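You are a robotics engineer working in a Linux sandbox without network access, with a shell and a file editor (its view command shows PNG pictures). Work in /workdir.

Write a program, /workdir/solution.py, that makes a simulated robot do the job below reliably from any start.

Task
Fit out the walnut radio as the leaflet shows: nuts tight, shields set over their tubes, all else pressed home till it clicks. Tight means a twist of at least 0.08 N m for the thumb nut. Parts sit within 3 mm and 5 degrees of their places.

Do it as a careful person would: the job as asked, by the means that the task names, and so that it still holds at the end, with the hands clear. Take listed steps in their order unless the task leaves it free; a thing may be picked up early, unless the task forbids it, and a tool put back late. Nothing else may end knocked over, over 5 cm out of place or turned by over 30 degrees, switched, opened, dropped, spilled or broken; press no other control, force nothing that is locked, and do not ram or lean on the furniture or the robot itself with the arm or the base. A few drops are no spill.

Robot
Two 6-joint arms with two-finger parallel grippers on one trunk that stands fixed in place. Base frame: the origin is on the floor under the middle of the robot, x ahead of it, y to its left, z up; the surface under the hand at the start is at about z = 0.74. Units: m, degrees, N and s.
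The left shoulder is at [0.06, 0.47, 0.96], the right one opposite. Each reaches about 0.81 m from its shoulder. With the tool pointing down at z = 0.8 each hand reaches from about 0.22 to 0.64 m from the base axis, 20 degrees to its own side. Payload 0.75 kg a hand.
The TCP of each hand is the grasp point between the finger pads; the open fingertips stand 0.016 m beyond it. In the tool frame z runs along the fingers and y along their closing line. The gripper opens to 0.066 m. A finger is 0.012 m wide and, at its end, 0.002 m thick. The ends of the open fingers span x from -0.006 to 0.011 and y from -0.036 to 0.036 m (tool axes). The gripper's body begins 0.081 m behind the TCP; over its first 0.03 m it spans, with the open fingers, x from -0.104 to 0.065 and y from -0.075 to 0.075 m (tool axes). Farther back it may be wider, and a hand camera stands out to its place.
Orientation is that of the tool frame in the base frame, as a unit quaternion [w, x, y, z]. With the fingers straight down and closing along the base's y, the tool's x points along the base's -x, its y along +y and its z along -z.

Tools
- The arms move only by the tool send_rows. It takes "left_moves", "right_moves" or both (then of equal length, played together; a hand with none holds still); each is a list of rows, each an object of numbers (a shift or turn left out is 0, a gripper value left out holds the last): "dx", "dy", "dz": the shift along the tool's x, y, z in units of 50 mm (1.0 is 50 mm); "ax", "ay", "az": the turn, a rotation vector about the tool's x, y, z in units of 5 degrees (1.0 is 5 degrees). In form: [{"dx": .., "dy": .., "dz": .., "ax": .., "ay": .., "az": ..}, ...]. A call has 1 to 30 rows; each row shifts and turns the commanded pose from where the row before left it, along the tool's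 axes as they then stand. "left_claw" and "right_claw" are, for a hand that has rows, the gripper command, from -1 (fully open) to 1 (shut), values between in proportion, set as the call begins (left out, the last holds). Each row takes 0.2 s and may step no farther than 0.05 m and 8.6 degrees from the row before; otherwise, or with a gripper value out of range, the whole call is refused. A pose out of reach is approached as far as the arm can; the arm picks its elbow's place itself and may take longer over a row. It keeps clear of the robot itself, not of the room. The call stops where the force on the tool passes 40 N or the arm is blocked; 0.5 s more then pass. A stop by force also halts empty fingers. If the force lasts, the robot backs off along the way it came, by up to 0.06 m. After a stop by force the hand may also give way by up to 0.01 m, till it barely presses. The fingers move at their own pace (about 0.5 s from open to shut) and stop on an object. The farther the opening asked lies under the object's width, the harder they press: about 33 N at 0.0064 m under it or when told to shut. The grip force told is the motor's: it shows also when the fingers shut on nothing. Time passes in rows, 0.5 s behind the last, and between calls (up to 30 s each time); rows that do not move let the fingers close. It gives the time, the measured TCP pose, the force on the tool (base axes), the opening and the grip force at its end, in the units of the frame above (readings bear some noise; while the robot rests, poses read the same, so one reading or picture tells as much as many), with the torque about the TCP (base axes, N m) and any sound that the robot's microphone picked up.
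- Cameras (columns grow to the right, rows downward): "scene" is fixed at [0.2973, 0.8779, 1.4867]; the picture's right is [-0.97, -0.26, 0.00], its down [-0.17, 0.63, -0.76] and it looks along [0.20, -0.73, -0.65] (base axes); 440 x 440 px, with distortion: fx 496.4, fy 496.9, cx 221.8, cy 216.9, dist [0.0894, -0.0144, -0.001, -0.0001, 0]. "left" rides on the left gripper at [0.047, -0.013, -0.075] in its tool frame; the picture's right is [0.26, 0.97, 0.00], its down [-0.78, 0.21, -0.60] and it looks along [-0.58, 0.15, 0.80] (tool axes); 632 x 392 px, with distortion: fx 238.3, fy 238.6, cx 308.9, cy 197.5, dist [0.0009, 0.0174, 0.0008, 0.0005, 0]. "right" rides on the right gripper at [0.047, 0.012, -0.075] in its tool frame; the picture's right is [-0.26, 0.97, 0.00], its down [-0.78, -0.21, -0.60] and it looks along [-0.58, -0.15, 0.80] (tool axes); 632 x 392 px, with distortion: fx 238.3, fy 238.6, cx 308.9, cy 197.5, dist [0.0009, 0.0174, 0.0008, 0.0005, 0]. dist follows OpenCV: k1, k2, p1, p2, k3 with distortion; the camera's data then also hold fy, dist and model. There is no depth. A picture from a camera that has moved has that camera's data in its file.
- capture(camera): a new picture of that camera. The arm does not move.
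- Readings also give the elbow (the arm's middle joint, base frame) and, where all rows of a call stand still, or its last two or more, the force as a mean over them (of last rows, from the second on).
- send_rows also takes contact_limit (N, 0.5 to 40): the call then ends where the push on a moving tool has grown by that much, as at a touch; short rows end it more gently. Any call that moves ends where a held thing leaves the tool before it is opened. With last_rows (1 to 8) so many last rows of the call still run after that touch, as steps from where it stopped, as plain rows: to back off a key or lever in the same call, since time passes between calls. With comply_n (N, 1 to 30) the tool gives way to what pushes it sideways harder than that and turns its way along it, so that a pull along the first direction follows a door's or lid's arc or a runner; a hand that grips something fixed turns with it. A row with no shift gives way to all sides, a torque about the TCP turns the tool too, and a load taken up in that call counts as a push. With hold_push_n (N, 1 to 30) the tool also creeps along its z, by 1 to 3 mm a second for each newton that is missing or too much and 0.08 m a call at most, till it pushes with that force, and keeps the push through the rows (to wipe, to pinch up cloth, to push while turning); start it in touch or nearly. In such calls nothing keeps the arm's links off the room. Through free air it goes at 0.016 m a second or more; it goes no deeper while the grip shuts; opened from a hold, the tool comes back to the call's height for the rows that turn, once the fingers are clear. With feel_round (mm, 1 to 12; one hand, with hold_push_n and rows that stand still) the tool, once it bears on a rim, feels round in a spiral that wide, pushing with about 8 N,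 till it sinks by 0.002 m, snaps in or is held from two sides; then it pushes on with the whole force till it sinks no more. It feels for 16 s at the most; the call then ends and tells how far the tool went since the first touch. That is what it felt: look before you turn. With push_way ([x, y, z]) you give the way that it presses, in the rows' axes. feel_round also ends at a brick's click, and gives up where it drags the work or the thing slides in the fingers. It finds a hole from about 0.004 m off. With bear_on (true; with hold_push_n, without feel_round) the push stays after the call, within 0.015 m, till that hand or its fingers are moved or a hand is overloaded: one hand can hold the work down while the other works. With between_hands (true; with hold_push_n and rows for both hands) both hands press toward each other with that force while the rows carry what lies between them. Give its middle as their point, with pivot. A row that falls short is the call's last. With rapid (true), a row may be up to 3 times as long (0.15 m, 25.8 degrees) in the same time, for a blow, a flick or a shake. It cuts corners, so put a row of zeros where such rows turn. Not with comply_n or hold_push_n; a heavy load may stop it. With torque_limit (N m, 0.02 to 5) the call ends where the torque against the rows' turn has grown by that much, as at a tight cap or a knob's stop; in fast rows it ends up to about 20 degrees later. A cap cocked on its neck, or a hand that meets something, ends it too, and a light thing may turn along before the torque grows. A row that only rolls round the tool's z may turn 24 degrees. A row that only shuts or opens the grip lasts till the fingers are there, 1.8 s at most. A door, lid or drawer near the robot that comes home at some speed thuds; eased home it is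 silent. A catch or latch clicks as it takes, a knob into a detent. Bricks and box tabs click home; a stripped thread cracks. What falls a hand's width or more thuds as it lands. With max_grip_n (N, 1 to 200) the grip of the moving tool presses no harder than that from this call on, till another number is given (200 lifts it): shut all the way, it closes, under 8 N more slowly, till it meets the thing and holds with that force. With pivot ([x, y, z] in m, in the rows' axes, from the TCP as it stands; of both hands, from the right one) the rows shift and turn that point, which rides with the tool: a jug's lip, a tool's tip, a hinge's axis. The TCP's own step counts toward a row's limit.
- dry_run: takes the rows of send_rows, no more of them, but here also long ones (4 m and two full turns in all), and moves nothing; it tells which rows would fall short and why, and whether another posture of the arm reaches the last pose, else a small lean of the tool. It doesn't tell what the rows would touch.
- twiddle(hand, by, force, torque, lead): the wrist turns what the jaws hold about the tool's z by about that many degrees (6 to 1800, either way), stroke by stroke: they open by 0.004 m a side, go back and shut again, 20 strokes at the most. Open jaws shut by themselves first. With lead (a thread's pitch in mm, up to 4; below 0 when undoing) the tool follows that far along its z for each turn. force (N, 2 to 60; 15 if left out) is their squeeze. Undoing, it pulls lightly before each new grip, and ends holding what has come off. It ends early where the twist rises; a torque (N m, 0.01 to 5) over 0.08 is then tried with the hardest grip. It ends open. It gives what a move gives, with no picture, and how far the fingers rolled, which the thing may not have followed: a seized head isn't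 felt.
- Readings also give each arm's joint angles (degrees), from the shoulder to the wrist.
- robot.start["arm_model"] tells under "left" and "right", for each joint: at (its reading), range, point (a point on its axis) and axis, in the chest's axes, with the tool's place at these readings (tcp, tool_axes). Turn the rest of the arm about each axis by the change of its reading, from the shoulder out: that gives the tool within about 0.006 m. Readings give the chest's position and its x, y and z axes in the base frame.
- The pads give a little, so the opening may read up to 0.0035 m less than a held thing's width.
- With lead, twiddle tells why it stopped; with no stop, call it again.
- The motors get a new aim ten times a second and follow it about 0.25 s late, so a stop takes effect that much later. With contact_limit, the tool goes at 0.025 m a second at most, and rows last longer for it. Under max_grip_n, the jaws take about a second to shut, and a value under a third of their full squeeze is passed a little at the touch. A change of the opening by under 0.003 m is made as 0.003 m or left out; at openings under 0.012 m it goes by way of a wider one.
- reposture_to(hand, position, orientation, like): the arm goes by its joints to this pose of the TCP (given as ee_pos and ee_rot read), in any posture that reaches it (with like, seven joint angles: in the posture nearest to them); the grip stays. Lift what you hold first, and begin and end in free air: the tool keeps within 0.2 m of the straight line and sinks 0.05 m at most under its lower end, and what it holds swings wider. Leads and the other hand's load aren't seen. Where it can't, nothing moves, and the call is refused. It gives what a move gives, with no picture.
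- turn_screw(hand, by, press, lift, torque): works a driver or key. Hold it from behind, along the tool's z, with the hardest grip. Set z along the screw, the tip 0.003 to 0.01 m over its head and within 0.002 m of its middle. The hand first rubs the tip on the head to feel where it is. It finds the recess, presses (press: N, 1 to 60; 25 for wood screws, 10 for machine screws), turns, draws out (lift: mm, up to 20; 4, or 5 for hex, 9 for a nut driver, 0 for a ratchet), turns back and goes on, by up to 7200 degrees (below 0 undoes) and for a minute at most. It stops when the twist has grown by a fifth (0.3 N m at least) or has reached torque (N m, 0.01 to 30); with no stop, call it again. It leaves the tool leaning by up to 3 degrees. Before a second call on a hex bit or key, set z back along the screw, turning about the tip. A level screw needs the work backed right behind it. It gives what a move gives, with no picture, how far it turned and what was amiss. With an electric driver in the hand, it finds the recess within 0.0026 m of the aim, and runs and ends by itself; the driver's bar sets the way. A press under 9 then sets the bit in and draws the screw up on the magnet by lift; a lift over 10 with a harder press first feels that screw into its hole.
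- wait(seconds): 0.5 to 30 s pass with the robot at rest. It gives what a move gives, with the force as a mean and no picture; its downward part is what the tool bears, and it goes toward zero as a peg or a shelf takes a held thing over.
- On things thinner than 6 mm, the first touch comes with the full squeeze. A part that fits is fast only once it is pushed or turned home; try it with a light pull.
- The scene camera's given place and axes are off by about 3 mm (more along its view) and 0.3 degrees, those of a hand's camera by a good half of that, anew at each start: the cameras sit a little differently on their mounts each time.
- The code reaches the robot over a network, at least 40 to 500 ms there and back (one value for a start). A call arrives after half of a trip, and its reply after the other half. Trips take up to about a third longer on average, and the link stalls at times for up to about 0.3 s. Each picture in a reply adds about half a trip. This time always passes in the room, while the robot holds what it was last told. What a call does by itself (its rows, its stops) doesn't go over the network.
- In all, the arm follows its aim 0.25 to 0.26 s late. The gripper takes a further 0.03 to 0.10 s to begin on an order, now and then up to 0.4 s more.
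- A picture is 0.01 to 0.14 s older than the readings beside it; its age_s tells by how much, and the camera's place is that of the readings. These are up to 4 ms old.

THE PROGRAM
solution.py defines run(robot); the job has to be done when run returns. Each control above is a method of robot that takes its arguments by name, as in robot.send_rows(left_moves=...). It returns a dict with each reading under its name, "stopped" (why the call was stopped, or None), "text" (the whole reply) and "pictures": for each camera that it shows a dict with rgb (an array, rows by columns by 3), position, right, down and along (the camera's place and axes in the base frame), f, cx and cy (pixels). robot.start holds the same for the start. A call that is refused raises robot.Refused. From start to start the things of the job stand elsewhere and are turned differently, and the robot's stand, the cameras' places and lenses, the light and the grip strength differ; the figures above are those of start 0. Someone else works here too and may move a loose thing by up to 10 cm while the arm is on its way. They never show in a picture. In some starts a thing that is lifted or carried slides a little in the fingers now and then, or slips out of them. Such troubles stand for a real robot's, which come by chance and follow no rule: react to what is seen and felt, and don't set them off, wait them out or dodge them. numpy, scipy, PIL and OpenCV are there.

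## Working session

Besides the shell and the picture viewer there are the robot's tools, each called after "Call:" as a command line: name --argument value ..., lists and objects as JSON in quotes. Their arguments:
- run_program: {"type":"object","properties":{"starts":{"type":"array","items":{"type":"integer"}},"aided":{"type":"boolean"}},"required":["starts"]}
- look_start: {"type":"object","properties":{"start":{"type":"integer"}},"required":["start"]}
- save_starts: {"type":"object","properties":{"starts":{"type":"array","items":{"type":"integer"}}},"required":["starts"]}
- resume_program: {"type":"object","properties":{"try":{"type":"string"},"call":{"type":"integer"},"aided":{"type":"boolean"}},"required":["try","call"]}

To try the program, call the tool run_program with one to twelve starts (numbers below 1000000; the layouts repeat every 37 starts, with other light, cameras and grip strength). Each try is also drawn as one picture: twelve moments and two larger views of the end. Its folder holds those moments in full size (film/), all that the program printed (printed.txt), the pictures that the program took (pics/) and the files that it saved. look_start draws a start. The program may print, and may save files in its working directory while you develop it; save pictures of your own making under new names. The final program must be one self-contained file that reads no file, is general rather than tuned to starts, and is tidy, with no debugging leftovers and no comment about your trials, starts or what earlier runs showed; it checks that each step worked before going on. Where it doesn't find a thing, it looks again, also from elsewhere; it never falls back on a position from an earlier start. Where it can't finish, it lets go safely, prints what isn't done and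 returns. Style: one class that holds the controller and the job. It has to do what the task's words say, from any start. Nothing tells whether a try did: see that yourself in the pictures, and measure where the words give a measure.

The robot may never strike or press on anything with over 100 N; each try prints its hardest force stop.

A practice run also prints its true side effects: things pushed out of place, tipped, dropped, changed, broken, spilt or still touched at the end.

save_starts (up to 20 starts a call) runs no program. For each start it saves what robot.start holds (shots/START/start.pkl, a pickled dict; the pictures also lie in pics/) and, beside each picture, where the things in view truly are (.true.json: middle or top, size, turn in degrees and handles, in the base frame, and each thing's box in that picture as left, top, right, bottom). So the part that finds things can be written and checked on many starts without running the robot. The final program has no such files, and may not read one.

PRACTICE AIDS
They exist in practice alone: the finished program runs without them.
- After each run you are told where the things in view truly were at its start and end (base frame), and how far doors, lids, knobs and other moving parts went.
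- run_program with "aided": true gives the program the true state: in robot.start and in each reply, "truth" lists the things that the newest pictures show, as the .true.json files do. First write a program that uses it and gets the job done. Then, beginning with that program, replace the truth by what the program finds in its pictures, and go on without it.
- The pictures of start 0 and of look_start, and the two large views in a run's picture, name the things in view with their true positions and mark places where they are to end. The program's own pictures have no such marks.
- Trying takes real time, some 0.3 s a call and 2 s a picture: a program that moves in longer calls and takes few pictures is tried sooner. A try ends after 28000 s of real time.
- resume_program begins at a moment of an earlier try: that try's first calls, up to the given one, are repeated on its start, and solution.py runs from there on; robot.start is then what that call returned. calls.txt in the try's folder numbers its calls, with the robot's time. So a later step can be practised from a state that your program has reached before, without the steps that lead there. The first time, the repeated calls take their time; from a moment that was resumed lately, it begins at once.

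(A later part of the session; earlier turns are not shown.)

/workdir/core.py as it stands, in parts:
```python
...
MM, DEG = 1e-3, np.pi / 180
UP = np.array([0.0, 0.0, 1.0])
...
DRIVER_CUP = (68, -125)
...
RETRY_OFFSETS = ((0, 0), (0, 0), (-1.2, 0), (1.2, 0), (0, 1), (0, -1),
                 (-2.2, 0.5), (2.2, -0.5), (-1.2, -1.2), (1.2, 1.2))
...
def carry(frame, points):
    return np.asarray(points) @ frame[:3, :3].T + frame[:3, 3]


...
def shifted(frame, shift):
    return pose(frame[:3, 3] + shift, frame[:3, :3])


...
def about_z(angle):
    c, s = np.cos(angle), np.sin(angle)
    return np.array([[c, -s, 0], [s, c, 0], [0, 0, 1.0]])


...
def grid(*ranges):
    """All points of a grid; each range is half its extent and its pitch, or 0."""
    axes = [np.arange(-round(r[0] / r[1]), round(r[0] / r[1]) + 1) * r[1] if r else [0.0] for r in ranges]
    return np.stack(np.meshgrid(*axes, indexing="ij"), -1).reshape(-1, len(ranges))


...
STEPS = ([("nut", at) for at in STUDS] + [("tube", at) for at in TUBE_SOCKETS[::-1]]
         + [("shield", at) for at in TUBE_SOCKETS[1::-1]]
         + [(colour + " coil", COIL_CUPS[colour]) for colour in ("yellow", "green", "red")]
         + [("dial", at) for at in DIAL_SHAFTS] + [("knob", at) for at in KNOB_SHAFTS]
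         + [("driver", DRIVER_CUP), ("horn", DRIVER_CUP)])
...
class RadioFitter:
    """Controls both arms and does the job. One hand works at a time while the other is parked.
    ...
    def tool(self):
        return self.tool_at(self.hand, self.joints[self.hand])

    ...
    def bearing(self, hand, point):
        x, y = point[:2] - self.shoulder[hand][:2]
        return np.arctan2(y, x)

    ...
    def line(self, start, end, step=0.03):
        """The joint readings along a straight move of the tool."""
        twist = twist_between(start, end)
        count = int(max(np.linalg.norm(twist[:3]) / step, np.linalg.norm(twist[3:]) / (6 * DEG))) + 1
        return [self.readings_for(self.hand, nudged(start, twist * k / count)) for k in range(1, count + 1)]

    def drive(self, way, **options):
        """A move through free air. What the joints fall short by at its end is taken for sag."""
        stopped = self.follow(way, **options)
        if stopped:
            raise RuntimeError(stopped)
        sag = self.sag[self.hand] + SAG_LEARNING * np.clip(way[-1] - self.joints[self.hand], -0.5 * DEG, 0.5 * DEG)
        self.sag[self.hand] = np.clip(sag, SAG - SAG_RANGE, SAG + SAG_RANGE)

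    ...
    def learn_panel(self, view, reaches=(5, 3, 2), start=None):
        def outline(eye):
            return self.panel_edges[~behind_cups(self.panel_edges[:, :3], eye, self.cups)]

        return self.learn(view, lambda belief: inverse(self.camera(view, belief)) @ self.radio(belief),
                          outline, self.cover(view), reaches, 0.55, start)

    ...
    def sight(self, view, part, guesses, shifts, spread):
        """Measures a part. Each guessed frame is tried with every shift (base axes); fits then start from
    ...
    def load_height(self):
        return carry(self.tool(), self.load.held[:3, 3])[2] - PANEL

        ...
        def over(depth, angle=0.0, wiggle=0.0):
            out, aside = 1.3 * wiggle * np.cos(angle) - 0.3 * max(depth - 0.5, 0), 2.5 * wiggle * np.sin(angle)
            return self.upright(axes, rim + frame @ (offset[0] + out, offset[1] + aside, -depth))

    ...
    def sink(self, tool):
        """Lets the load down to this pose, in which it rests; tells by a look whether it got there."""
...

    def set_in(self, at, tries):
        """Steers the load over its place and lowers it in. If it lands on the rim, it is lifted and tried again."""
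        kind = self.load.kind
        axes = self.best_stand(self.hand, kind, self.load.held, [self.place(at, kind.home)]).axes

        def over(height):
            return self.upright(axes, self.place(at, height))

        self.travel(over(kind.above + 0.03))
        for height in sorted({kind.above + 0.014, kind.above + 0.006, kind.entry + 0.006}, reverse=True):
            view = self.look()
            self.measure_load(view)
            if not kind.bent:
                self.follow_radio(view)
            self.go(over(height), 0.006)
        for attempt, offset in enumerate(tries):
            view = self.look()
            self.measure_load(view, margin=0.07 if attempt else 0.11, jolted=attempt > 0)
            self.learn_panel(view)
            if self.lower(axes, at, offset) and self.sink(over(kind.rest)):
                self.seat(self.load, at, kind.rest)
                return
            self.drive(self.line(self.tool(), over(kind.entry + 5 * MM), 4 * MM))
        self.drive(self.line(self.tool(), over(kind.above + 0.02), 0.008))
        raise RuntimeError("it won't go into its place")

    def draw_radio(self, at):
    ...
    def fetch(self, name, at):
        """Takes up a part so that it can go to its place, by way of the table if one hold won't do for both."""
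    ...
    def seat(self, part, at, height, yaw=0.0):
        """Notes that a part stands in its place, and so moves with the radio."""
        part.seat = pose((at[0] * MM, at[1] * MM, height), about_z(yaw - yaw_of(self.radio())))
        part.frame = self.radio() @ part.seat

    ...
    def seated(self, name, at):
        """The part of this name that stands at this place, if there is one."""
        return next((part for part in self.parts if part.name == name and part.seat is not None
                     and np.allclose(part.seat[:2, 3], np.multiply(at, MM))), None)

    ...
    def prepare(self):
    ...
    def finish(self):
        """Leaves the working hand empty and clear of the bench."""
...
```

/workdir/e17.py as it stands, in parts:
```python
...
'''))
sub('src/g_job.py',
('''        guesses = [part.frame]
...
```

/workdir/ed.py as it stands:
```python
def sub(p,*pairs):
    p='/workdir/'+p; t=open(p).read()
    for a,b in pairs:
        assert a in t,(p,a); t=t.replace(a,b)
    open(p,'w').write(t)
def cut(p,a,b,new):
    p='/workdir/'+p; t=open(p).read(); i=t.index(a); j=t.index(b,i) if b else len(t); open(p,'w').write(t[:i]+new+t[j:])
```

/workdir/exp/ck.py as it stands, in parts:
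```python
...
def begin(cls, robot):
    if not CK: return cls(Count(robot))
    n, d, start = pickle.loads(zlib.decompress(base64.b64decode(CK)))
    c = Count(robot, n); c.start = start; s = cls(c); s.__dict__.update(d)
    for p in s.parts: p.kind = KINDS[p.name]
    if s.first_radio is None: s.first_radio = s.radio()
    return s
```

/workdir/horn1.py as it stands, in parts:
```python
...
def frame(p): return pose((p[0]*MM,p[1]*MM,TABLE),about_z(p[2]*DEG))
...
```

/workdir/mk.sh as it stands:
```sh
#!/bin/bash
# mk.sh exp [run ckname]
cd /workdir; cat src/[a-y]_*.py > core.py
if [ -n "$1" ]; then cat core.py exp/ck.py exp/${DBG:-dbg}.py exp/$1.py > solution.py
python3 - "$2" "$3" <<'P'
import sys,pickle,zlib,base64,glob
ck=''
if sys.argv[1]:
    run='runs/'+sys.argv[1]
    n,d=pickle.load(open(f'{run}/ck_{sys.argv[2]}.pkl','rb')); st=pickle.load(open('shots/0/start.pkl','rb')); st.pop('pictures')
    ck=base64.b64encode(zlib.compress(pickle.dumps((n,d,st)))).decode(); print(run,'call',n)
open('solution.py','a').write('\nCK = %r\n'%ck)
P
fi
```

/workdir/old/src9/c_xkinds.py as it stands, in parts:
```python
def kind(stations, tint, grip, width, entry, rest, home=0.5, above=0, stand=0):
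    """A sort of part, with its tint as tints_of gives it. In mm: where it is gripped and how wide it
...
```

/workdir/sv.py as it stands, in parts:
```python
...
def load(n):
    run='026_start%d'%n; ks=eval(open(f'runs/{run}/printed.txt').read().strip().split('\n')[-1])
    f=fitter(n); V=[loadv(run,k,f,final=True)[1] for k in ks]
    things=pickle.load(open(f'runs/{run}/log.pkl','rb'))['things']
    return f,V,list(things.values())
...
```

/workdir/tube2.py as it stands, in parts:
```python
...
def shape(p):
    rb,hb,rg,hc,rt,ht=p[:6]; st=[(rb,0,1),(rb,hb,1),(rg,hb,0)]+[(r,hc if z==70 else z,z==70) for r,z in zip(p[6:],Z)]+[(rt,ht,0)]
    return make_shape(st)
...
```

```bash
cd /workdir && python3 - <<'E'
from ed import *
sub('src/g_job.py',
('''    def set_in(self, at, tries):
''','''    def driver_offset(self, view):
        """How far (mm) to aim the horn outward and aside for where the driver shows, as the panel is out of sight."""
        driver = self.seated("driver", DRIVER_CUP)
        fit = self.sight(view, driver, [driver.frame], grid((3 * MM, MM), (3 * MM, MM), (2 * MM, MM)),
                         [2 * MM, 2 * MM, 2 * MM, 0.5 * DEG, 0.5 * DEG, 1e-4])
        shift = carry(fit.frame - driver.frame, driver.kind.shape.height * UP)
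        out, aside, _ = shift @ about_z(self.bearing(self.hand, driver.frame[:3, 3])) / MM
        return 0.7 * np.clip((out, aside), -2, 2) * fit.good

    def set_in(self, at, tries):
'''),
('''            self.learn_panel(view)
            if self.lower(axes, at, offset) and self.sink(over(kind.rest)):
                self.seat(self.load, at, kind.rest)
                return
            self.drive(self.line(self.tool(), over(kind.entry + 5 * MM), 4 * MM))
''','''            self.learn_panel(view)
            aim = offset + self.driver_offset(view) if kind.bent else offset
            if self.lower(axes, at, aim) and self.sink(over(kind.rest)):
                self.seat(self.load, at, kind.rest)
                return
            for height in (0.013, 0.007):
                self.drive(self.line(self.tool(), over(kind.entry + height), 4 * MM))
'''))
E
cat > exp/f5.py <<'E'
class X(Dbg):
    force = None; count = 0
    def lower(s, axes, at, offset):
        f, s.force = s.force, None; s.count += 1
        s.p('HEIGHT %.1f' % ((s.load_height() - s.load.kind.entry) * 1e3))
        return RadioFitter.lower(s, axes, at, offset + (f if f is not None else 0))
    def b(s, *a): s.p('##', *a)
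def run(robot):
    s = begin(X, robot); out = []
    try:
        s.prepare()
        s.at = DRIVER_CUP; s.fit(*STEPS[15]); s.fetch(*STEPS[16])
        for f in (None, None, (-3, 0), (3, 0)):
            s.force = None if f is None else np.array(f); s.count = 0
            try: s.set_in(DRIVER_CUP, np.array(RETRY_OFFSETS)[:6]); ok = ''
            except RuntimeError as e: ok = '!' + str(e)[:20]
            out.append('%d%s(%.0f)' % (s.count, ok, np.degrees(np.arccos(-s.tool()[2, 2]))))
            if not ok and f != (3, 0): s.load.seat = None; s.drive(s.line(s.tool(), shifted(s.tool(), .035 * UP), 4 * MM))
    except RuntimeError as e: out.append('GAVE UP %s' % e)
    s.finish()
    print(*out)
E
./mk.sh f5; cat src/*.py | awk 'length>120'; grep -n "STEPS\b" src/c_xkinds.py; python3 -c "
from core import *
print(list(enumerate(STEPS)))"
```

```text
41:STEPS = ([("nut", at) for at in STUDS] + [("tube", at) for at in TUBE_SOCKETS[::-1]]
[(0, ('nut', (-2, -88))), (1, ('nut', (-2, -138))), (2, ('tube', (68, -64))), (3, ('tube', (68, -2))), (4, ('tube', (68, 60))), (5, ('tube', (68, 122))), (6, ('shield', (68, 60))), (7, ('shield', (68, 122))), (8, ('yellow coil', (2, -32))), (9, ('green coil', (2, 30))), (10, ('red coil', (2, 92))), (11, ('dial', (-64, 115))), (12, ('dial', (-64, 40))), (13, ('knob', (-64, -45))), (14, ('knob', (-64, -110))), (15, ('driver', (68, -125))), (16, ('horn', (68, -125)))]
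```

Call:
run_program --starts '[58,90,43,63,36,2,81,16]'

```text
start 58: the program ran to its end; ended at 454 s after 187 calls; force stops 0; side effects: none; picture: runs/051_start58/film.png
truly, at the start (base frame, m): walnut radio middle [0.554, 0.035, 0.78], turned -92.0 degrees; tube shield middle [0.724, 0.264, 0.79], turned -64.0 degrees; tube shield middle [0.648, 0.373, 0.79], turned -98.0 degrees; thumb nut middle [0.522, -0.278, 0.747], turned -85.0 degrees; thumb nut middle [0.437, -0.339, 0.747], turned -83.0 degrees; radio tube middle [0.465, 0.344, 0.791], turned -82.0 degrees; radio tube middle [0.534, 0.354, 0.791], turned -82.0 degrees; radio tube middle [0.475, 0.275, 0.791], turned -82.0 degrees; radio tube middle [0.544, 0.285, 0.791], turned -82.0 degrees; red coil middle [0.729, 0.437, 0.771], turned -61.0 degrees; green coil middle [0.463, 0.479, 0.771], turned -115.0 degrees; yellow coil middle [0.555, 0.481, 0.771], turned -89.0 degrees; tuning dial middle [0.366, -0.156, 0.752], turned -110.0 degrees; tuning dial middle [0.384, -0.26, 0.752], turned -70.0 degrees; small knob middle [0.487, -0.207, 0.752], turned -86.0 degrees; small knob middle [0.531, -0.218, 0.752], turned -89.0 degrees
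truly, at the end (base frame, m): walnut radio middle [0.554, 0.035, 0.78], turned -92.0 degrees; tube shield middle [0.724, 0.264, 0.79], turned -64.0 degrees; tube shield middle [0.648, 0.373, 0.79], turned -98.0 degrees; thumb nut middle [0.522, -0.278, 0.747], turned -85.0 degrees; thumb nut middle [0.437, -0.339, 0.747], turned -83.0 degrees; radio tube middle [0.465, 0.344, 0.791], turned -82.0 degrees; radio tube middle [0.534, 0.354, 0.791], turned -82.0 degrees; radio tube middle [0.475, 0.275, 0.791], turned -82.0 degrees; radio tube middle [0.544, 0.285, 0.791], turned -82.0 degrees; red coil middle [0.729, 0.437, 0.771], turned -61.0 degrees; green coil middle [0.463, 0.479, 0.771], turned -115.0 degrees; yellow coil middle [0.555, 0.481, 0.771], turned -89.0 degrees; tuning dial middle [0.366, -0.156, 0.752], turned -110.0 degrees; tuning dial middle [0.384, -0.26, 0.752], turned -70.0 degrees; small knob middle [0.487, -0.207, 0.752], turned -86.0 degrees; small knob middle [0.531, -0.218, 0.752], turned -89.0 degrees
1(56) 2(50) 4(47) 1(42)

start 90: the program ran to its end; ended at 444 s after 210 calls; force stops 0; side effects: none; picture: runs/051_start90/film.png
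truly, at the start (base frame, m): walnut radio middle [0.54, 0.136, 0.78], turned -90.0 degrees; tube shield middle [0.623, 0.364, 0.79], turned -90.0 degrees; tube shield middle [0.672, 0.454, 0.79], turned -115.0 degrees; thumb nut middle [0.543, -0.187, 0.747], turned -65.0 degrees; thumb nut middle [0.54, -0.265, 0.747], turned -104.0 degrees; radio tube middle [0.482, 0.455, 0.791], turned -93.0 degrees; radio tube middle [0.552, 0.451, 0.791], turned -93.0 degrees; radio tube middle [0.478, 0.385, 0.791], turned -93.0 degrees; radio tube middle [0.548, 0.382, 0.791], turned -93.0 degrees; red coil middle [0.736, 0.533, 0.771], turned -105.0 degrees; green coil middle [0.385, 0.427, 0.771], turned -55.0 degrees; yellow coil middle [0.408, 0.542, 0.771], turned -109.0 degrees; tuning dial middle [0.378, -0.043, 0.752], turned -105.0 degrees; tuning dial middle [0.333, -0.162, 0.752], turned -125.0 degrees; small knob middle [0.475, -0.096, 0.752], turned -102.0 degrees; small knob middle [0.528, -0.076, 0.752], turned -92.0 degrees
truly, at the end (base frame, m): walnut radio middle [0.54, 0.136, 0.78], turned -90.0 degrees; tube shield middle [0.623, 0.364, 0.79], turned -90.0 degrees; tube shield middle [0.672, 0.454, 0.79], turned -115.0 degrees; thumb nut middle [0.543, -0.187, 0.747], turned -65.0 degrees; thumb nut middle [0.54, -0.265, 0.747], turned -104.0 degrees; radio tube middle [0.482, 0.455, 0.791], turned -93.0 degrees; radio tube middle [0.552, 0.451, 0.791], turned -93.0 degrees; radio tube middle [0.478, 0.385, 0.791], turned -93.0 degrees; radio tube middle [0.548, 0.382, 0.791], turned -93.0 degrees; red coil middle [0.736, 0.533, 0.771], turned -105.0 degrees; green coil middle [0.385, 0.427, 0.771], turned -55.0 degrees; yellow coil middle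 [0.408, 0.542, 0.771], turned -109.0 degrees; tuning dial middle [0.378, -0.043, 0.752], turned -105.0 degrees; tuning dial middle [0.333, -0.162, 0.752], turned -125.0 degrees; small knob middle [0.475, -0.096, 0.752], turned -102.0 degrees; small knob middle [0.528, -0.076, 0.752], turned -92.0 degrees
1(57) 4(49) 3(47) 2(46)

start 43: the program ran to its end; ended at 588 s after 280 calls; force stops 0; side effects: none; picture: runs/051_start43/film.png
truly, at the start (base frame, m): walnut radio middle [0.512, 0.057, 0.78], turned -90.0 degrees; tube shield middle [0.592, 0.262, 0.79], turned -89.0 degrees; tube shield middle [0.636, 0.368, 0.79], turned -129.0 degrees; thumb nut middle [0.592, -0.241, 0.747], turned -100.0 degrees; thumb nut middle [0.503, -0.374, 0.747], turned -92.0 degrees; radio tube middle [0.409, 0.338, 0.791], turned -73.0 degrees; radio tube middle [0.476, 0.358, 0.791], turned -73.0 degrees; radio tube middle [0.43, 0.271, 0.791], turned -73.0 degrees; radio tube middle [0.497, 0.291, 0.791], turned -73.0 degrees; red coil middle [0.703, 0.445, 0.771], turned -56.0 degrees; green coil middle [0.435, 0.446, 0.771], turned -85.0 degrees; yellow coil middle [0.525, 0.478, 0.771], turned -119.0 degrees; tuning dial middle [0.363, -0.179, 0.752], turned -58.0 degrees; tuning dial middle [0.371, -0.298, 0.752], turned -122.0 degrees; small knob middle [0.431, -0.192, 0.752], turned -92.0 degrees; small knob middle [0.502, -0.249, 0.752], turned -109.0 degrees
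truly, at the end (base frame, m): walnut radio middle [0.512, 0.057, 0.78], turned -90.0 degrees; tube shield middle [0.592, 0.262, 0.79], turned -89.0 degrees; tube shield middle [0.636, 0.368, 0.79], turned -129.0 degrees; thumb nut middle [0.503, -0.374, 0.747], turned -92.0 degrees; radio tube middle [0.409, 0.338, 0.791], turned -73.0 degrees; radio tube middle [0.476, 0.358, 0.791], turned -73.0 degrees; radio tube middle [0.43, 0.271, 0.791], turned -73.0 degrees; radio tube middle [0.497, 0.291, 0.791], turned -73.0 degrees; red coil middle [0.703, 0.445, 0.771], turned -56.0 degrees; green coil middle [0.435, 0.446, 0.771], turned -85.0 degrees; yellow coil middle [0.525, 0.478, 0.771], turned -119.0 degrees; tuning dial middle [0.363, -0.179, 0.752], turned -58.0 degrees; tuning dial middle [0.371, -0.298, 0.752], turned -122.0 degrees; small knob middle [0.431, -0.192, 0.752], turned -92.0 degrees; small knob middle [0.502, -0.249, 0.752], turned -109.0 degrees; horn driver middle [0.579, -0.068, 0.824], turned -88.0 degrees
4(64) 6(57) 6!it won't go into its(53) 1(54)

start 63: the program ran to its end; ended at 416 s after 190 calls; force stops 0; side effects: none; picture: runs/051_start63/film.png
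truly, at the start (base frame, m): walnut radio middle [0.554, 0.053, 0.78], turned -83.0 degrees; tube shield middle [0.637, 0.28, 0.79], turned -96.0 degrees; tube shield middle [0.666, 0.387, 0.79], turned -110.0 degrees; thumb nut middle [0.587, -0.313, 0.747], turned -112.0 degrees; thumb nut middle [0.523, -0.279, 0.747], turned -74.0 degrees; radio tube middle [0.422, 0.343, 0.791], turned -82.0 degrees; radio tube middle [0.491, 0.354, 0.791], turned -82.0 degrees; radio tube middle [0.432, 0.274, 0.791], turned -82.0 degrees; radio tube middle [0.501, 0.284, 0.791], turned -82.0 degrees; red coil middle [0.531, 0.42, 0.771], turned -111.0 degrees; green coil middle [0.356, 0.313, 0.771], turned -79.0 degrees; yellow coil middle [0.461, 0.486, 0.771], turned -72.0 degrees; tuning dial middle [0.358, -0.168, 0.752], turned -109.0 degrees; tuning dial middle [0.461, -0.19, 0.752], turned -103.0 degrees; small knob middle [0.552, -0.173, 0.752], turned -87.0 degrees; small knob middle [0.578, -0.247, 0.752], turned -83.0 degrees
truly, at the end (base frame, m): walnut radio middle [0.554, 0.053, 0.78], turned -83.0 degrees; tube shield middle [0.637, 0.28, 0.79], turned -96.0 degrees; tube shield middle [0.666, 0.387, 0.79], turned -110.0 degrees; thumb nut middle [0.523, -0.279, 0.747], turned -74.0 degrees; radio tube middle [0.422, 0.343, 0.791], turned -82.0 degrees; radio tube middle [0.491, 0.354, 0.791], turned -82.0 degrees; radio tube middle [0.432, 0.274, 0.791], turned -82.0 degrees; radio tube middle [0.501, 0.284, 0.791], turned -82.0 degrees; red coil middle [0.531, 0.42, 0.771], turned -111.0 degrees; green coil middle [0.356, 0.313, 0.771], turned -79.0 degrees; yellow coil middle [0.461, 0.486, 0.771], turned -72.0 degrees; tuning dial middle [0.358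, -0.168, 0.752], turned -109.0 degrees; tuning dial middle [0.461, -0.19, 0.752], turned -103.0 degrees; small knob middle [0.552, -0.173, 0.752], turned -87.0 degrees; small knob middle [0.578, -0.247, 0.752], turned -83.0 degrees; horn driver middle [0.634, -0.063, 0.823], turned -109.0 degrees
1(60) 4(54) 2(49) 1(44)

start 36: the program ran to its end; ended at 382 s after 181 calls; force stops 0; side effects: none; picture: runs/051_start36/film.png
truly, at the start (base frame, m): walnut radio middle [0.558, 0.047, 0.78], turned -91.0 degrees; tube shield middle [0.649, 0.279, 0.79], turned -103.0 degrees; tube shield middle [0.704, 0.362, 0.79], turned -65.0 degrees; thumb nut middle [0.6, -0.317, 0.747], turned -74.0 degrees; thumb nut middle [0.571, -0.268, 0.747], turned -85.0 degrees; radio tube middle [0.345, 0.328, 0.791], turned -61.0 degrees; radio tube middle [0.406, 0.362, 0.791], turned -61.0 degrees; radio tube middle [0.379, 0.267, 0.791], turned -61.0 degrees; radio tube middle [0.44, 0.301, 0.791], turned -61.0 degrees; red coil middle [0.564, 0.319, 0.771], turned -91.0 degrees; green coil middle [0.438, 0.483, 0.771], turned -76.0 degrees; yellow coil middle [0.504, 0.473, 0.771], turned -75.0 degrees; tuning dial middle [0.393, -0.099, 0.752], turned -93.0 degrees; tuning dial middle [0.333, -0.189, 0.752], turned -111.0 degrees; small knob middle [0.561, -0.17, 0.752], turned -108.0 degrees; small knob middle [0.476, -0.257, 0.752], turned -86.0 degrees
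truly, at the end (base frame, m): walnut radio middle [0.558, 0.047, 0.78], turned -91.0 degrees; tube shield middle [0.649, 0.279, 0.79], turned -103.0 degrees; tube shield middle [0.704, 0.362, 0.79], turned -65.0 degrees; thumb nut middle [0.571, -0.268, 0.747], turned -85.0 degrees; radio tube middle [0.345, 0.328, 0.791], turned -61.0 degrees; radio tube middle [0.406, 0.362, 0.791], turned -61.0 degrees; radio tube middle [0.379, 0.267, 0.791], turned -61.0 degrees; radio tube middle [0.44, 0.301, 0.791], turned -61.0 degrees; red coil middle [0.564, 0.319, 0.771], turned -91.0 degrees; green coil middle [0.438, 0.483, 0.771], turned -76.0 degrees; yellow coil middle [0.504, 0.473, 0.771], turned -75.0 degrees; tuning dial middle [0.393, -0.099, 0.752], turned -93.0 degrees; small knob middle [0.561, -0.17, 0.752], turned -108.0 degrees; small knob middle [0.476, -0.257, 0.752], turned -86.0 degrees; horn driver middle [0.622, -0.08, 0.823], turned -109.0 degrees; horn middle [0.657, -0.097, 0.923], turned 64.0 degrees
3(57) 1(56) 1(55) 3(50)

start 2: the program ran to its end; ended at 487 s after 214 calls; force stops 0; side effects: none; picture: runs/051_start2/film.png
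truly, at the start (base frame, m): walnut radio middle [0.484, 0.036, 0.78], turned -93.0 degrees; tube shield middle [0.614, 0.275, 0.79], turned -104.0 degrees; tube shield middle [0.648, 0.365, 0.79], turned -70.0 degrees; thumb nut middle [0.596, -0.306, 0.747], turned -92.0 degrees; thumb nut middle [0.485, -0.332, 0.747], turned -95.0 degrees; radio tube middle [0.386, 0.358, 0.791], turned -103.0 degrees; radio tube middle [0.455, 0.342, 0.791], turned -103.0 degrees; radio tube middle [0.37, 0.29, 0.791], turned -103.0 degrees; radio tube middle [0.439, 0.274, 0.791], turned -103.0 degrees; red coil middle [0.563, 0.485, 0.771], turned -73.0 degrees; green coil middle [0.452, 0.478, 0.771], turned -58.0 degrees; yellow coil middle [0.545, 0.371, 0.771], turned -121.0 degrees; tuning dial middle [0.378, -0.195, 0.752], turned -76.0 degrees; tuning dial middle [0.385, -0.299, 0.752], turned -87.0 degrees; small knob middle [0.645, -0.081, 0.752], turned -84.0 degrees; small knob middle [0.467, -0.253, 0.752], turned -59.0 degrees
truly, at the end (base frame, m): walnut radio middle [0.484, 0.036, 0.78], turned -93.0 degrees; tube shield middle [0.614, 0.275, 0.79], turned -104.0 degrees; tube shield middle [0.648, 0.365, 0.79], turned -70.0 degrees; thumb nut middle [0.596, -0.306, 0.747], turned -92.0 degrees; thumb nut middle [0.485, -0.332, 0.747], turned -95.0 degrees; radio tube middle [0.386, 0.358, 0.791], turned -103.0 degrees; radio tube middle [0.455, 0.342, 0.791], turned -103.0 degrees; radio tube middle [0.37, 0.29, 0.791], turned -103.0 degrees; radio tube middle [0.439, 0.274, 0.791], turned -103.0 degrees; red coil middle [0.563, 0.485, 0.771], turned -73.0 degrees; green coil middle [0.452, 0.478, 0.771], turned -58.0 degrees; yellow coil middle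 [0.545, 0.371, 0.771], turned -121.0 degrees; tuning dial middle [0.378, -0.195, 0.752], turned -76.0 degrees; tuning dial middle [0.385, -0.299, 0.752], turned -87.0 degrees; small knob middle [0.645, -0.081, 0.752], turned -84.0 degrees; small knob middle [0.467, -0.253, 0.752], turned -59.0 degrees
4(63) 1(61) 4(56) 1(55)

start 81: the program ran to its end; ended at 467 s after 197 calls; force stops 0; side effects: none; picture: runs/051_start81/film.png
truly, at the start (base frame, m): walnut radio middle [0.478, 0.035, 0.78], turned -89.0 degrees; tube shield middle [0.597, 0.257, 0.79], turned -66.0 degrees; tube shield middle [0.625, 0.396, 0.79], turned -68.0 degrees; thumb nut middle [0.578, -0.33, 0.747], turned -109.0 degrees; thumb nut middle [0.503, -0.332, 0.747], turned -96.0 degrees; radio tube middle [0.431, 0.362, 0.791], turned -86.0 degrees; radio tube middle [0.501, 0.367, 0.791], turned -86.0 degrees; radio tube middle [0.436, 0.292, 0.791], turned -86.0 degrees; radio tube middle [0.506, 0.297, 0.791], turned -86.0 degrees; red coil middle [0.737, 0.36, 0.771], turned -119.0 degrees; green coil middle [0.356, 0.39, 0.771], turned -114.0 degrees; yellow coil middle [0.483, 0.463, 0.771], turned -78.0 degrees; tuning dial middle [0.402, -0.191, 0.752], turned -109.0 degrees; tuning dial middle [0.365, -0.283, 0.752], turned -108.0 degrees; small knob middle [0.633, -0.07, 0.752], turned -88.0 degrees; small knob middle [0.569, -0.165, 0.752], turned -70.0 degrees
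truly, at the end (base frame, m): walnut radio middle [0.478, 0.035, 0.78], turned -89.0 degrees; tube shield middle [0.597, 0.257, 0.79], turned -66.0 degrees; tube shield middle [0.625, 0.396, 0.79], turned -68.0 degrees; thumb nut middle [0.578, -0.33, 0.747], turned -109.0 degrees; thumb nut middle [0.503, -0.332, 0.747], turned -96.0 degrees; radio tube middle [0.431, 0.362, 0.791], turned -86.0 degrees; radio tube middle [0.501, 0.367, 0.791], turned -86.0 degrees; radio tube middle [0.436, 0.292, 0.791], turned -86.0 degrees; radio tube middle [0.506, 0.297, 0.791], turned -86.0 degrees; red coil middle [0.737, 0.36, 0.771], turned -119.0 degrees; green coil middle [0.356, 0.39, 0.771], turned -114.0 degrees; yellow coil middle [0.483, 0.463, 0.771], turned -78.0 degrees; tuning dial middle [0.402, -0.191, 0.752], turned -109.0 degrees; tuning dial middle [0.365, -0.283, 0.752], turned -108.0 degrees; small knob middle [0.633, -0.07, 0.752], turned -88.0 degrees; small knob middle [0.569, -0.165, 0.752], turned -70.0 degrees
1(62) 1(58) 4(49) 1(48)

start 16: the program ran to its end; ended at 489 s after 234 calls; force stops 0; side effects: none; picture: runs/051_start16/film.png
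truly, at the start (base frame, m): walnut radio middle [0.54, 0.136, 0.78], turned -90.0 degrees; tube shield middle [0.623, 0.365, 0.79], turned -90.0 degrees; tube shield middle [0.672, 0.454, 0.79], turned -115.0 degrees; thumb nut middle [0.543, -0.187, 0.747], turned -65.0 degrees; thumb nut middle [0.54, -0.265, 0.747], turned -104.0 degrees; radio tube middle [0.482, 0.456, 0.791], turned -93.0 degrees; radio tube middle [0.552, 0.452, 0.791], turned -93.0 degrees; radio tube middle [0.478, 0.386, 0.791], turned -93.0 degrees; radio tube middle [0.548, 0.382, 0.791], turned -93.0 degrees; red coil middle [0.735, 0.533, 0.771], turned -105.0 degrees; green coil middle [0.385, 0.427, 0.771], turned -55.0 degrees; yellow coil middle [0.408, 0.542, 0.771], turned -109.0 degrees; tuning dial middle [0.378, -0.043, 0.752], turned -105.0 degrees; tuning dial middle [0.334, -0.162, 0.752], turned -125.0 degrees; small knob middle [0.475, -0.095, 0.752], turned -102.0 degrees; small knob middle [0.528, -0.076, 0.752], turned -92.0 degrees
truly, at the end (base frame, m): walnut radio middle [0.54, 0.136, 0.78], turned -90.0 degrees; tube shield middle [0.623, 0.365, 0.79], turned -90.0 degrees; tube shield middle [0.672, 0.454, 0.79], turned -115.0 degrees; thumb nut middle [0.543, -0.187, 0.747], turned -65.0 degrees; thumb nut middle [0.54, -0.265, 0.747], turned -104.0 degrees; radio tube middle [0.482, 0.456, 0.791], turned -93.0 degrees; radio tube middle [0.552, 0.452, 0.791], turned -93.0 degrees; radio tube middle [0.478, 0.386, 0.791], turned -93.0 degrees; radio tube middle [0.548, 0.382, 0.791], turned -93.0 degrees; red coil middle [0.735, 0.533, 0.771], turned -105.0 degrees; green coil middle [0.385, 0.427, 0.771], turned -55.0 degrees; yellow coil middle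 [0.408, 0.542, 0.771], turned -109.0 degrees; tuning dial middle [0.378, -0.043, 0.752], turned -105.0 degrees; tuning dial middle [0.334, -0.162, 0.752], turned -125.0 degrees; small knob middle [0.475, -0.095, 0.752], turned -102.0 degrees; small knob middle [0.528, -0.076, 0.752], turned -92.0 degrees
1(57) 3(55) 4(53) 1(53)
```

```bash
cd /workdir; python3 - <<'E'
import glob,re,numpy as np
np.set_printoptions(precision=1,suppress=True)
num=lambda s:np.array(re.findall(r'-?[\d.]+',s),float)
for r in sorted(glob.glob('runs/051_*')):
    L=open(r+'/log.txt').read().split('TAKE horn')[1].split('\n'); print(r)
    i=0
    for i,l in enumerate(L):
        if 'HEIGHT' in l:
            drv=[x for x in L[max(0,i-3):i] if ' driver ' in x]
            nxt=[]
            for x in L[i+1:]:
                if 'HEIGHT' in x: break
                nxt.append(x)
            st=[x for x in nxt if 'settled' in x]; ps=[num(x.split('[')[1].split(']')[0])[:3] for x in nxt if 'pushed 0.1' in x]
            print('  h',l.split()[-1],'drv',num(drv[-1].split('d[')[1].split(']')[0]) if drv else '', 'settle',st[0].split('in ')[1][0],num(st[0].split('[')[-1]),'push',*ps,'IN' if ps[-1][2]<42.5 else '')
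E
```

```text
runs/051_start16
  h 4.7 drv [-0.2  0.2  0. ] settle 2 [-0.1  0.3 -1.4] push [ 0.9  1.3 44.3] [-1.5 -0.1 35.5] IN
  h 12.5 drv [-0.2  0.3  0.3] settle 7 [-0.7 -0.5 -1.1] push [-0.1  0.8 45.9] [ 1.   0.  45.6] 
  h 9.9 drv [0.  0.1 0.3] settle 5 [0.2 0.  2.3] push [ 0.8  0.4 47.1] [ 0.1 -0.8 45.3] 
  h 8.5 drv [-0.4  0.2  0.2] settle 5 [0.  0.4 0.3] push [-0.7  0.1 45.1] [-1.6 -0.4 42.1] IN
  h 9.2 drv [-0.   0.2 -0. ] settle 4 [-0.3 -0.3 -2.1] push [-1.2 -0.9 44.7] [-3.8 -2.  45.4] 
  h 11.6 drv [ 0.4  0.3 -0.1] settle 5 [ 0.6 -0.1  1.2] push [ 1.7 -0.  45.4] [-0.2  1.6 45.1] 
  h 12.3 drv [0.2 0.4 0.2] settle 6 [-0.2 -0.2 -1.3] push [-0.7 -0.2 45.3] [-2.8 -1.5 46.1] 
  h 14.1 drv [0.4 0.3 0.1] settle 6 [0.5 0.6 1.2] push [ 0.8  0.7 42.3] IN
  h 11.2 drv [-0.3 -0.   0.3] settle 1 [0.1 0.3 0.7] push [ 1.9  2.1 44. ] [ 1.2  0.6 37.7] IN
runs/051_start2
  h 7.0 drv [0.  1.3 0.2] settle 2 [ 0.2 -0.4 -0.1] push [ 1.1  1.3 44.8] [ 0.9  1.  44.6] 
  h 6.9 drv [-0.6  1.1  0.4] settle 3 [0.5 0.4 0.5] push [-0.   1.6 46.5] [ 0.5  0.5 45.9] 
  h 11.6 drv [0.7 0.9 0.1] settle 5 [ 0.3 -0.5 -1.3] push [ 0.3  0.7 45.8] [ 1.1  0.8 44.3] 
  h 9.1 drv [0.5 1.1 0.4] settle 1 [-0.4  0.3  0.7] push [ 1.1  3.1 45.4] [ 0.6  1.7 41.1] IN
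  h 9.5 drv [ 0.6  0.8 -0. ] settle 2 [0.4 0.6 0.4] push [ 0.4  1.2 43.7] [-1.5  1.  40.1] IN
  h 9.2 drv [-0.3  1.   0.4] settle 5 [-0.3 -0.  -0.8] push [-0.8 -0.8 46.7] [-0.1 -0.9 46.5] 
  h 7.5 drv [0.3 0.6 0.2] settle 2 [-0.   0.6  0.8] push [ 1.1  1.5 45.3] [ 0.9  0.9 43.2] 
  h 9.1 drv [0.4 0.7 0.2] settle 1 [-0.4  0.   2. ] push [-0.3  0.6 46.2] [ 0.6  1.  45.1] 
  h 7.3 drv [0.6 0.8 0.2] settle 4 [ 0.2 -0.5  0.6] push [ 1.2  1.8 43.6] [ 1.3  1.2 38.5] IN
  h 5.3 drv [-0.1  0.9  0.4] settle 3 [ 0.   0.4 -0.2] push [ 3.1  3.3 46.6] [ 2.5  2.3 41.7] IN
runs/051_start36
  h 8.1 drv [0.2 0.2 0.1] settle 2 [ 0.2 -0.3 -0.1] push [ 0.4  0.  44.9] [-0.1  0.5 43.8] 
  h 7.8 drv [ 0.6  0.3 -0.1] settle 1 [ 0.  -0.4  0.6] push [ 1.2 -0.9 45.9] [-0.7 -0.4 45.4] 
  h 3.6 drv [ 0.2 -0.1 -0.3] settle 4 [-0.2  0.2  1. ] push [-0.7 -0.7 41.6] IN
  h 7.7 drv [-0.3 -0.5  0.3] settle 2 [ 0.5 -0.   1. ] push [-0.4  0.7 44.7] [-1.9 -2.1 36.5] IN
  h 8.3 drv [ 0.3 -0.2 -0. ] settle 1 [-0.6  0.2 -0.3] push [-1.6 -2.1 41.4] IN
  h 11.4 drv [ 0.  -0.2 -0. ] settle 1 [-0.   0.3  1.6] push [ 3.   1.8 46.5] [ 2.8  1.1 46.4] 
  h 5.8 drv [ 0.3 -0.5 -0.5] settle 4 [ 0.  -0.5 -0. ] push [-0.5  0.2 45.6] [-0.5  0.7 44.6] 
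  h 5.0 drv [ 0.7  0.4 -0.4] settle 4 [0.1 0.3 2.4] push [ 0.4 -0.8 44.9] [-1.4 -2.5 41. ] IN
runs/051_start43
  h 9.9 drv [-0.4 -0.4  0.2] settle 7 [-1.  -0.4 -1.6] push [ 0.1 -0.2 45.8] [-0.1  0.4 45.5] 
  h 7.5 drv [-0.4 -0.5 -0.1] settle 4 [-0.5 -0.5  0.2] push [ 0.   0.2 45.6] [-0.7 -0.1 45.7] 
  h 8.1 drv [-0.5 -0.5  0. ] settle 2 [ 0.3 -0.2  1. ] push [-0.7 -0.2 45.7] [-0.7  0.9 45.5] 
  h 6.4 drv [-0.5 -0.7 -0.2] settle 3 [ 0.2 -0.2  1.1] push [ 1.   1.  44.3] [-0.6 -0.3 36.1] IN
  h 6.0 drv [-0.4 -0.5 -0.3] settle 1 [0.3 0.4 1.5] push [-1.1  0.1 44.6] [-0.8 -0.3 44.1] 
  h 6.9 drv [-0.3 -0.7 -0.3] settle 7 [0.8 0.4 1.1] push [-0.   0.4 44.9] [-0.6  1.1 43.5] 
  h 4.7 drv [-0.6 -0.9 -0. ] settle 4 [-0.6 -0.2 -0.7] push [-0.9 -2.  45.7] [-2.8 -1.6 45.7] 
  h 8.2 drv [-0.5 -0.9  0.1] settle 3 [ 0.5 -0.2  1.1] push [-0.2 -0.2 44.5] [-0.6  1.2 43.2] 
  h 6.1 drv [-0.9 -1.5  0.1] settle 2 [-0.7  0.1 -0.1] push [-1.  -1.2 45.5] [-0.9  0.3 44.3] 
  h 11.8 drv [-0.7 -1.5  0.4] settle 2 [ 0.5 -0.4  1.3] push [-0.9 -0.3 44. ] [-1.4 -1.2 40.2] IN
  h 9.3 drv [-0.4 -1.2  0.3] settle 5 [-0.6 -0.2 -2.2] push [-2.1 -3.  45.4] [-3.7 -1.8 45.4] 
  h 13.4 drv [-0.3 -0.9 -0.2] settle 5 [0.2 0.5 0.4] push [-0.4 -0.1 45.1] [-0.5  0.1 45. ] 
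  h 7.1 drv [-0.6 -0.9  0.1] settle 7 [ 0.2 -1.2 -0.8] push [-2.5 -1.3 45.2] [-2.4 -1.7 45.1] 
  h 10.2 drv [-0.5 -0.9  0.1] settle 2 [-0.1 -0.7  1.7] push [ 0.8  1.  44.4] [-0.1  1.8 43.2] 
  h 6.3 drv [-0.9 -0.9  0.1] settle 2 [-0.5  0.2 -0.3] push [-0.7 -0.4 45.6] [-0.6  1.1 44.5] 
  h 5.6 drv [-0.5 -1.  -0.1] settle 7 [ 0.7 -0.5  1.1] push [ 0.   0.5 45.3] [-0.6  0.7 44.4] 
  h 10.4 drv [-0.6 -0.8  0.2] settle 3 [ 0.1  0.1 -0. ] push [ 2.   2.3 43.4] [-0.   2.1 38.4] IN
runs/051_start58
  h 9.0 drv [ 1.4 -0.   0.7] settle 3 [0.5 0.1 0.6] push [ 2.3  0.1 45.5] [ 0.6 -1.3 41.7] IN
  h 8.9 drv [ 1.6 -0.3  0.5] settle 4 [-0.5  0.3 -0.5] push [ 2.1  0.1 45.1] [ 2.4 -0.4 44.1] 
  h 7.2 drv [ 1.6 -0.   0.4] settle 3 [-0.3  0.1  1.1] push [ 2.4 -0.2 42.6] [ 0.1 -0.6 36.5] IN
  h 9.6 drv [0.2 0.4 0. ] settle 2 [-0.  -0.5 -0.8] push [-0.2 -0.9 45.9] [-0.8 -1.4 45.8] 
  h 10.3 drv [ 0.1  0.2 -0. ] settle 5 [-0.3 -0.7 -1.7] push [ 0.8  0.4 44.5] [-1.7  2.3 46.2] 
  h 12.4 drv [-0.   0.2  0.2] settle 3 [-0.5  0.3  1.4] push [ 0.2 -0.8 45.1] [ 0.3 -0.5 43.8] 
  h 6.3 drv [ 0.1  0.2 -0.3] settle 4 [ 0.4 -0.   1.7] push [ 0.1  0.2 41.5] IN
  h 9.6 drv [-0.3  0.3  0.1] settle 4 [-0.4  0.1 -2.2] push [ 4.7  1.8 44.8] [ 2.3  0.5 37.4] IN
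runs/051_start63
  h 5.0 drv [-0.1 -0.3 -0.3] settle 1 [-0.1 -0.3  0.3] push [ 0.1  0.6 44.6] [-1.6 -2.5 38.1] IN
  h 8.5 drv [-0.3 -0.1  0.1] settle 5 [ 0.2 -0.9  0. ] push [ 1.9  0.  45.3] [ 0.7 -0.1 45.2] 
  h 4.1 drv [-0.1 -0.3 -0.3] settle 5 [ 0.6 -0.7  1.6] push [ 0.5 -0.2 45.2] [ 0.4 -0.4 45.2] 
  h 5.1 drv [ 0.3  0.4 -0.5] settle 3 [ 0.3  0.  -1.6] push [ 0.1 -0.9 45.9] [-2.6  0.4 45.8] 
  h 13.2 drv [-0.  -0.1 -0.2] settle 5 [-0.7  0.4  0.6] push [ 0.7  0.2 42.4] IN
  h 8.9 drv [-0.6  0.1 -0.5] settle 4 [ 0.1  0.1 -1.6] push [-2.3 -1.1 44.4] [-3.1 -2.2 44.6] 
  h 12.8 drv [-1.4 -0.8  0. ] settle 3 [-0.2  0.6  0.6] push [-0.3  1.2 43.9] [-2.  -2.3 37.4] IN
  h 8.7 drv [-0.4  0.  -0.4] settle 2 [0.3 0.3 1.6] push [ 1.8  3.  44.1] [-0.2  0.4 35.6] IN
runs/051_start81
  h 5.7 drv [ 0.3 -0.   0.2] settle 4 [-0.6 -0.4 -1.6] push [ 0.9  0.3 45.5] [-0.1 -0.5 40.3] IN
  h 6.8 drv [-0.5 -0.8  0. ] settle 2 [0.3 0.3 0.7] push [-0.1 -0.  44.9] [-1.2 -1.8 37.7] IN
  h 5.6 drv [-1.  -0.8  0.1] settle 1 [ 0.2  0.6 -1.5] push [-1.9 -1.8 46.1] [-1.9 -1.3 46.2] 
  h 8.1 drv [-1.2 -1.3  0.2] settle 5 [0.4 0.1 1.3] push [-0.7 -0.6 45.2] [-1.  -0.9 44.5] 
  h 6.9 drv [-1.1 -1.4  0. ] settle 3 [-0.1 -0.2  1.3] push [-0.1 -0.9 45.5] [-0.4  0.6 44.3] 
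  h 8.6 drv [-1.  -1.4  0.1] settle 4 [0.2 0.3 1.1] push [ 0.9  0.2 44.3] [-0.9 -0.7 38.4] IN
  h 7.8 drv [-1.2 -1.  -0.1] settle 5 [-0.2  0.5 -0.4] push [ 2.3  1.8 46.2] [-0.1  0.5 42. ] IN
runs/051_start90
  h 5.6 drv [ 0.2 -0.5  0.5] settle 2 [ 0.3 -0.1 -1. ] push [ 1.   0.3 44.7] [-1.3 -0.7 36.8] IN
  h 9.8 drv [0.1 0.2 0.2] settle 1 [ 0.3 -0.4 -0.1] push [ 0.1  1.2 45.6] [ 1.   0.3 43.8] 
  h 6.9 drv [0.2 0.3 0.2] settle 5 [-0.2 -0.4 -1.5] push [ 0.5  0.2 44.5] [ 0.6  0.3 44. ] 
  h 7.8 drv [0.3 0.1 0.2] settle 5 [-0.5  0.1 -1.1] push [-0.7  0.6 45. ] [-0.8 -0.2 44.4] 
  h 9.5 drv [ 0.4  0.2 -0. ] settle 4 [ 0.1  0.7 -0.5] push [ 0.8  0.4 40.6] IN
  h 13.1 drv [-0.3 -0.4  1.5] settle 7 [-0.3  0.   0. ] push [-0.5 -1.2 46.6] [-2.3 -1.5 46.5] 
  h 6.1 drv [-0.1 -0.3  1.2] settle 5 [-0.7  0.4 -1.4] push [ 0.6 -1.  46.1] [-1.6 -0.9 46.8] 
  h 15.9 drv [ 0.2 -0.3  1.4] settle 2 [-0.1 -0.5  1.8] push [-1.  -0.9 42.8] [-3.6 -1.5 37.4] IN
  h 9.6 drv [ 0.6 -0.   0.9] settle 2 [ 0.2 -0.1 -0.8] push [ 3.7  2.4 47.3] [ 3.5  2.2 46.9] 
  h 0.9 drv [-0.2 -0.3  1. ] settle 6 [0.  1.  2.2] push [ 1.8 -0.9 46.3] [-0.9 -0.7 41.8] IN
```

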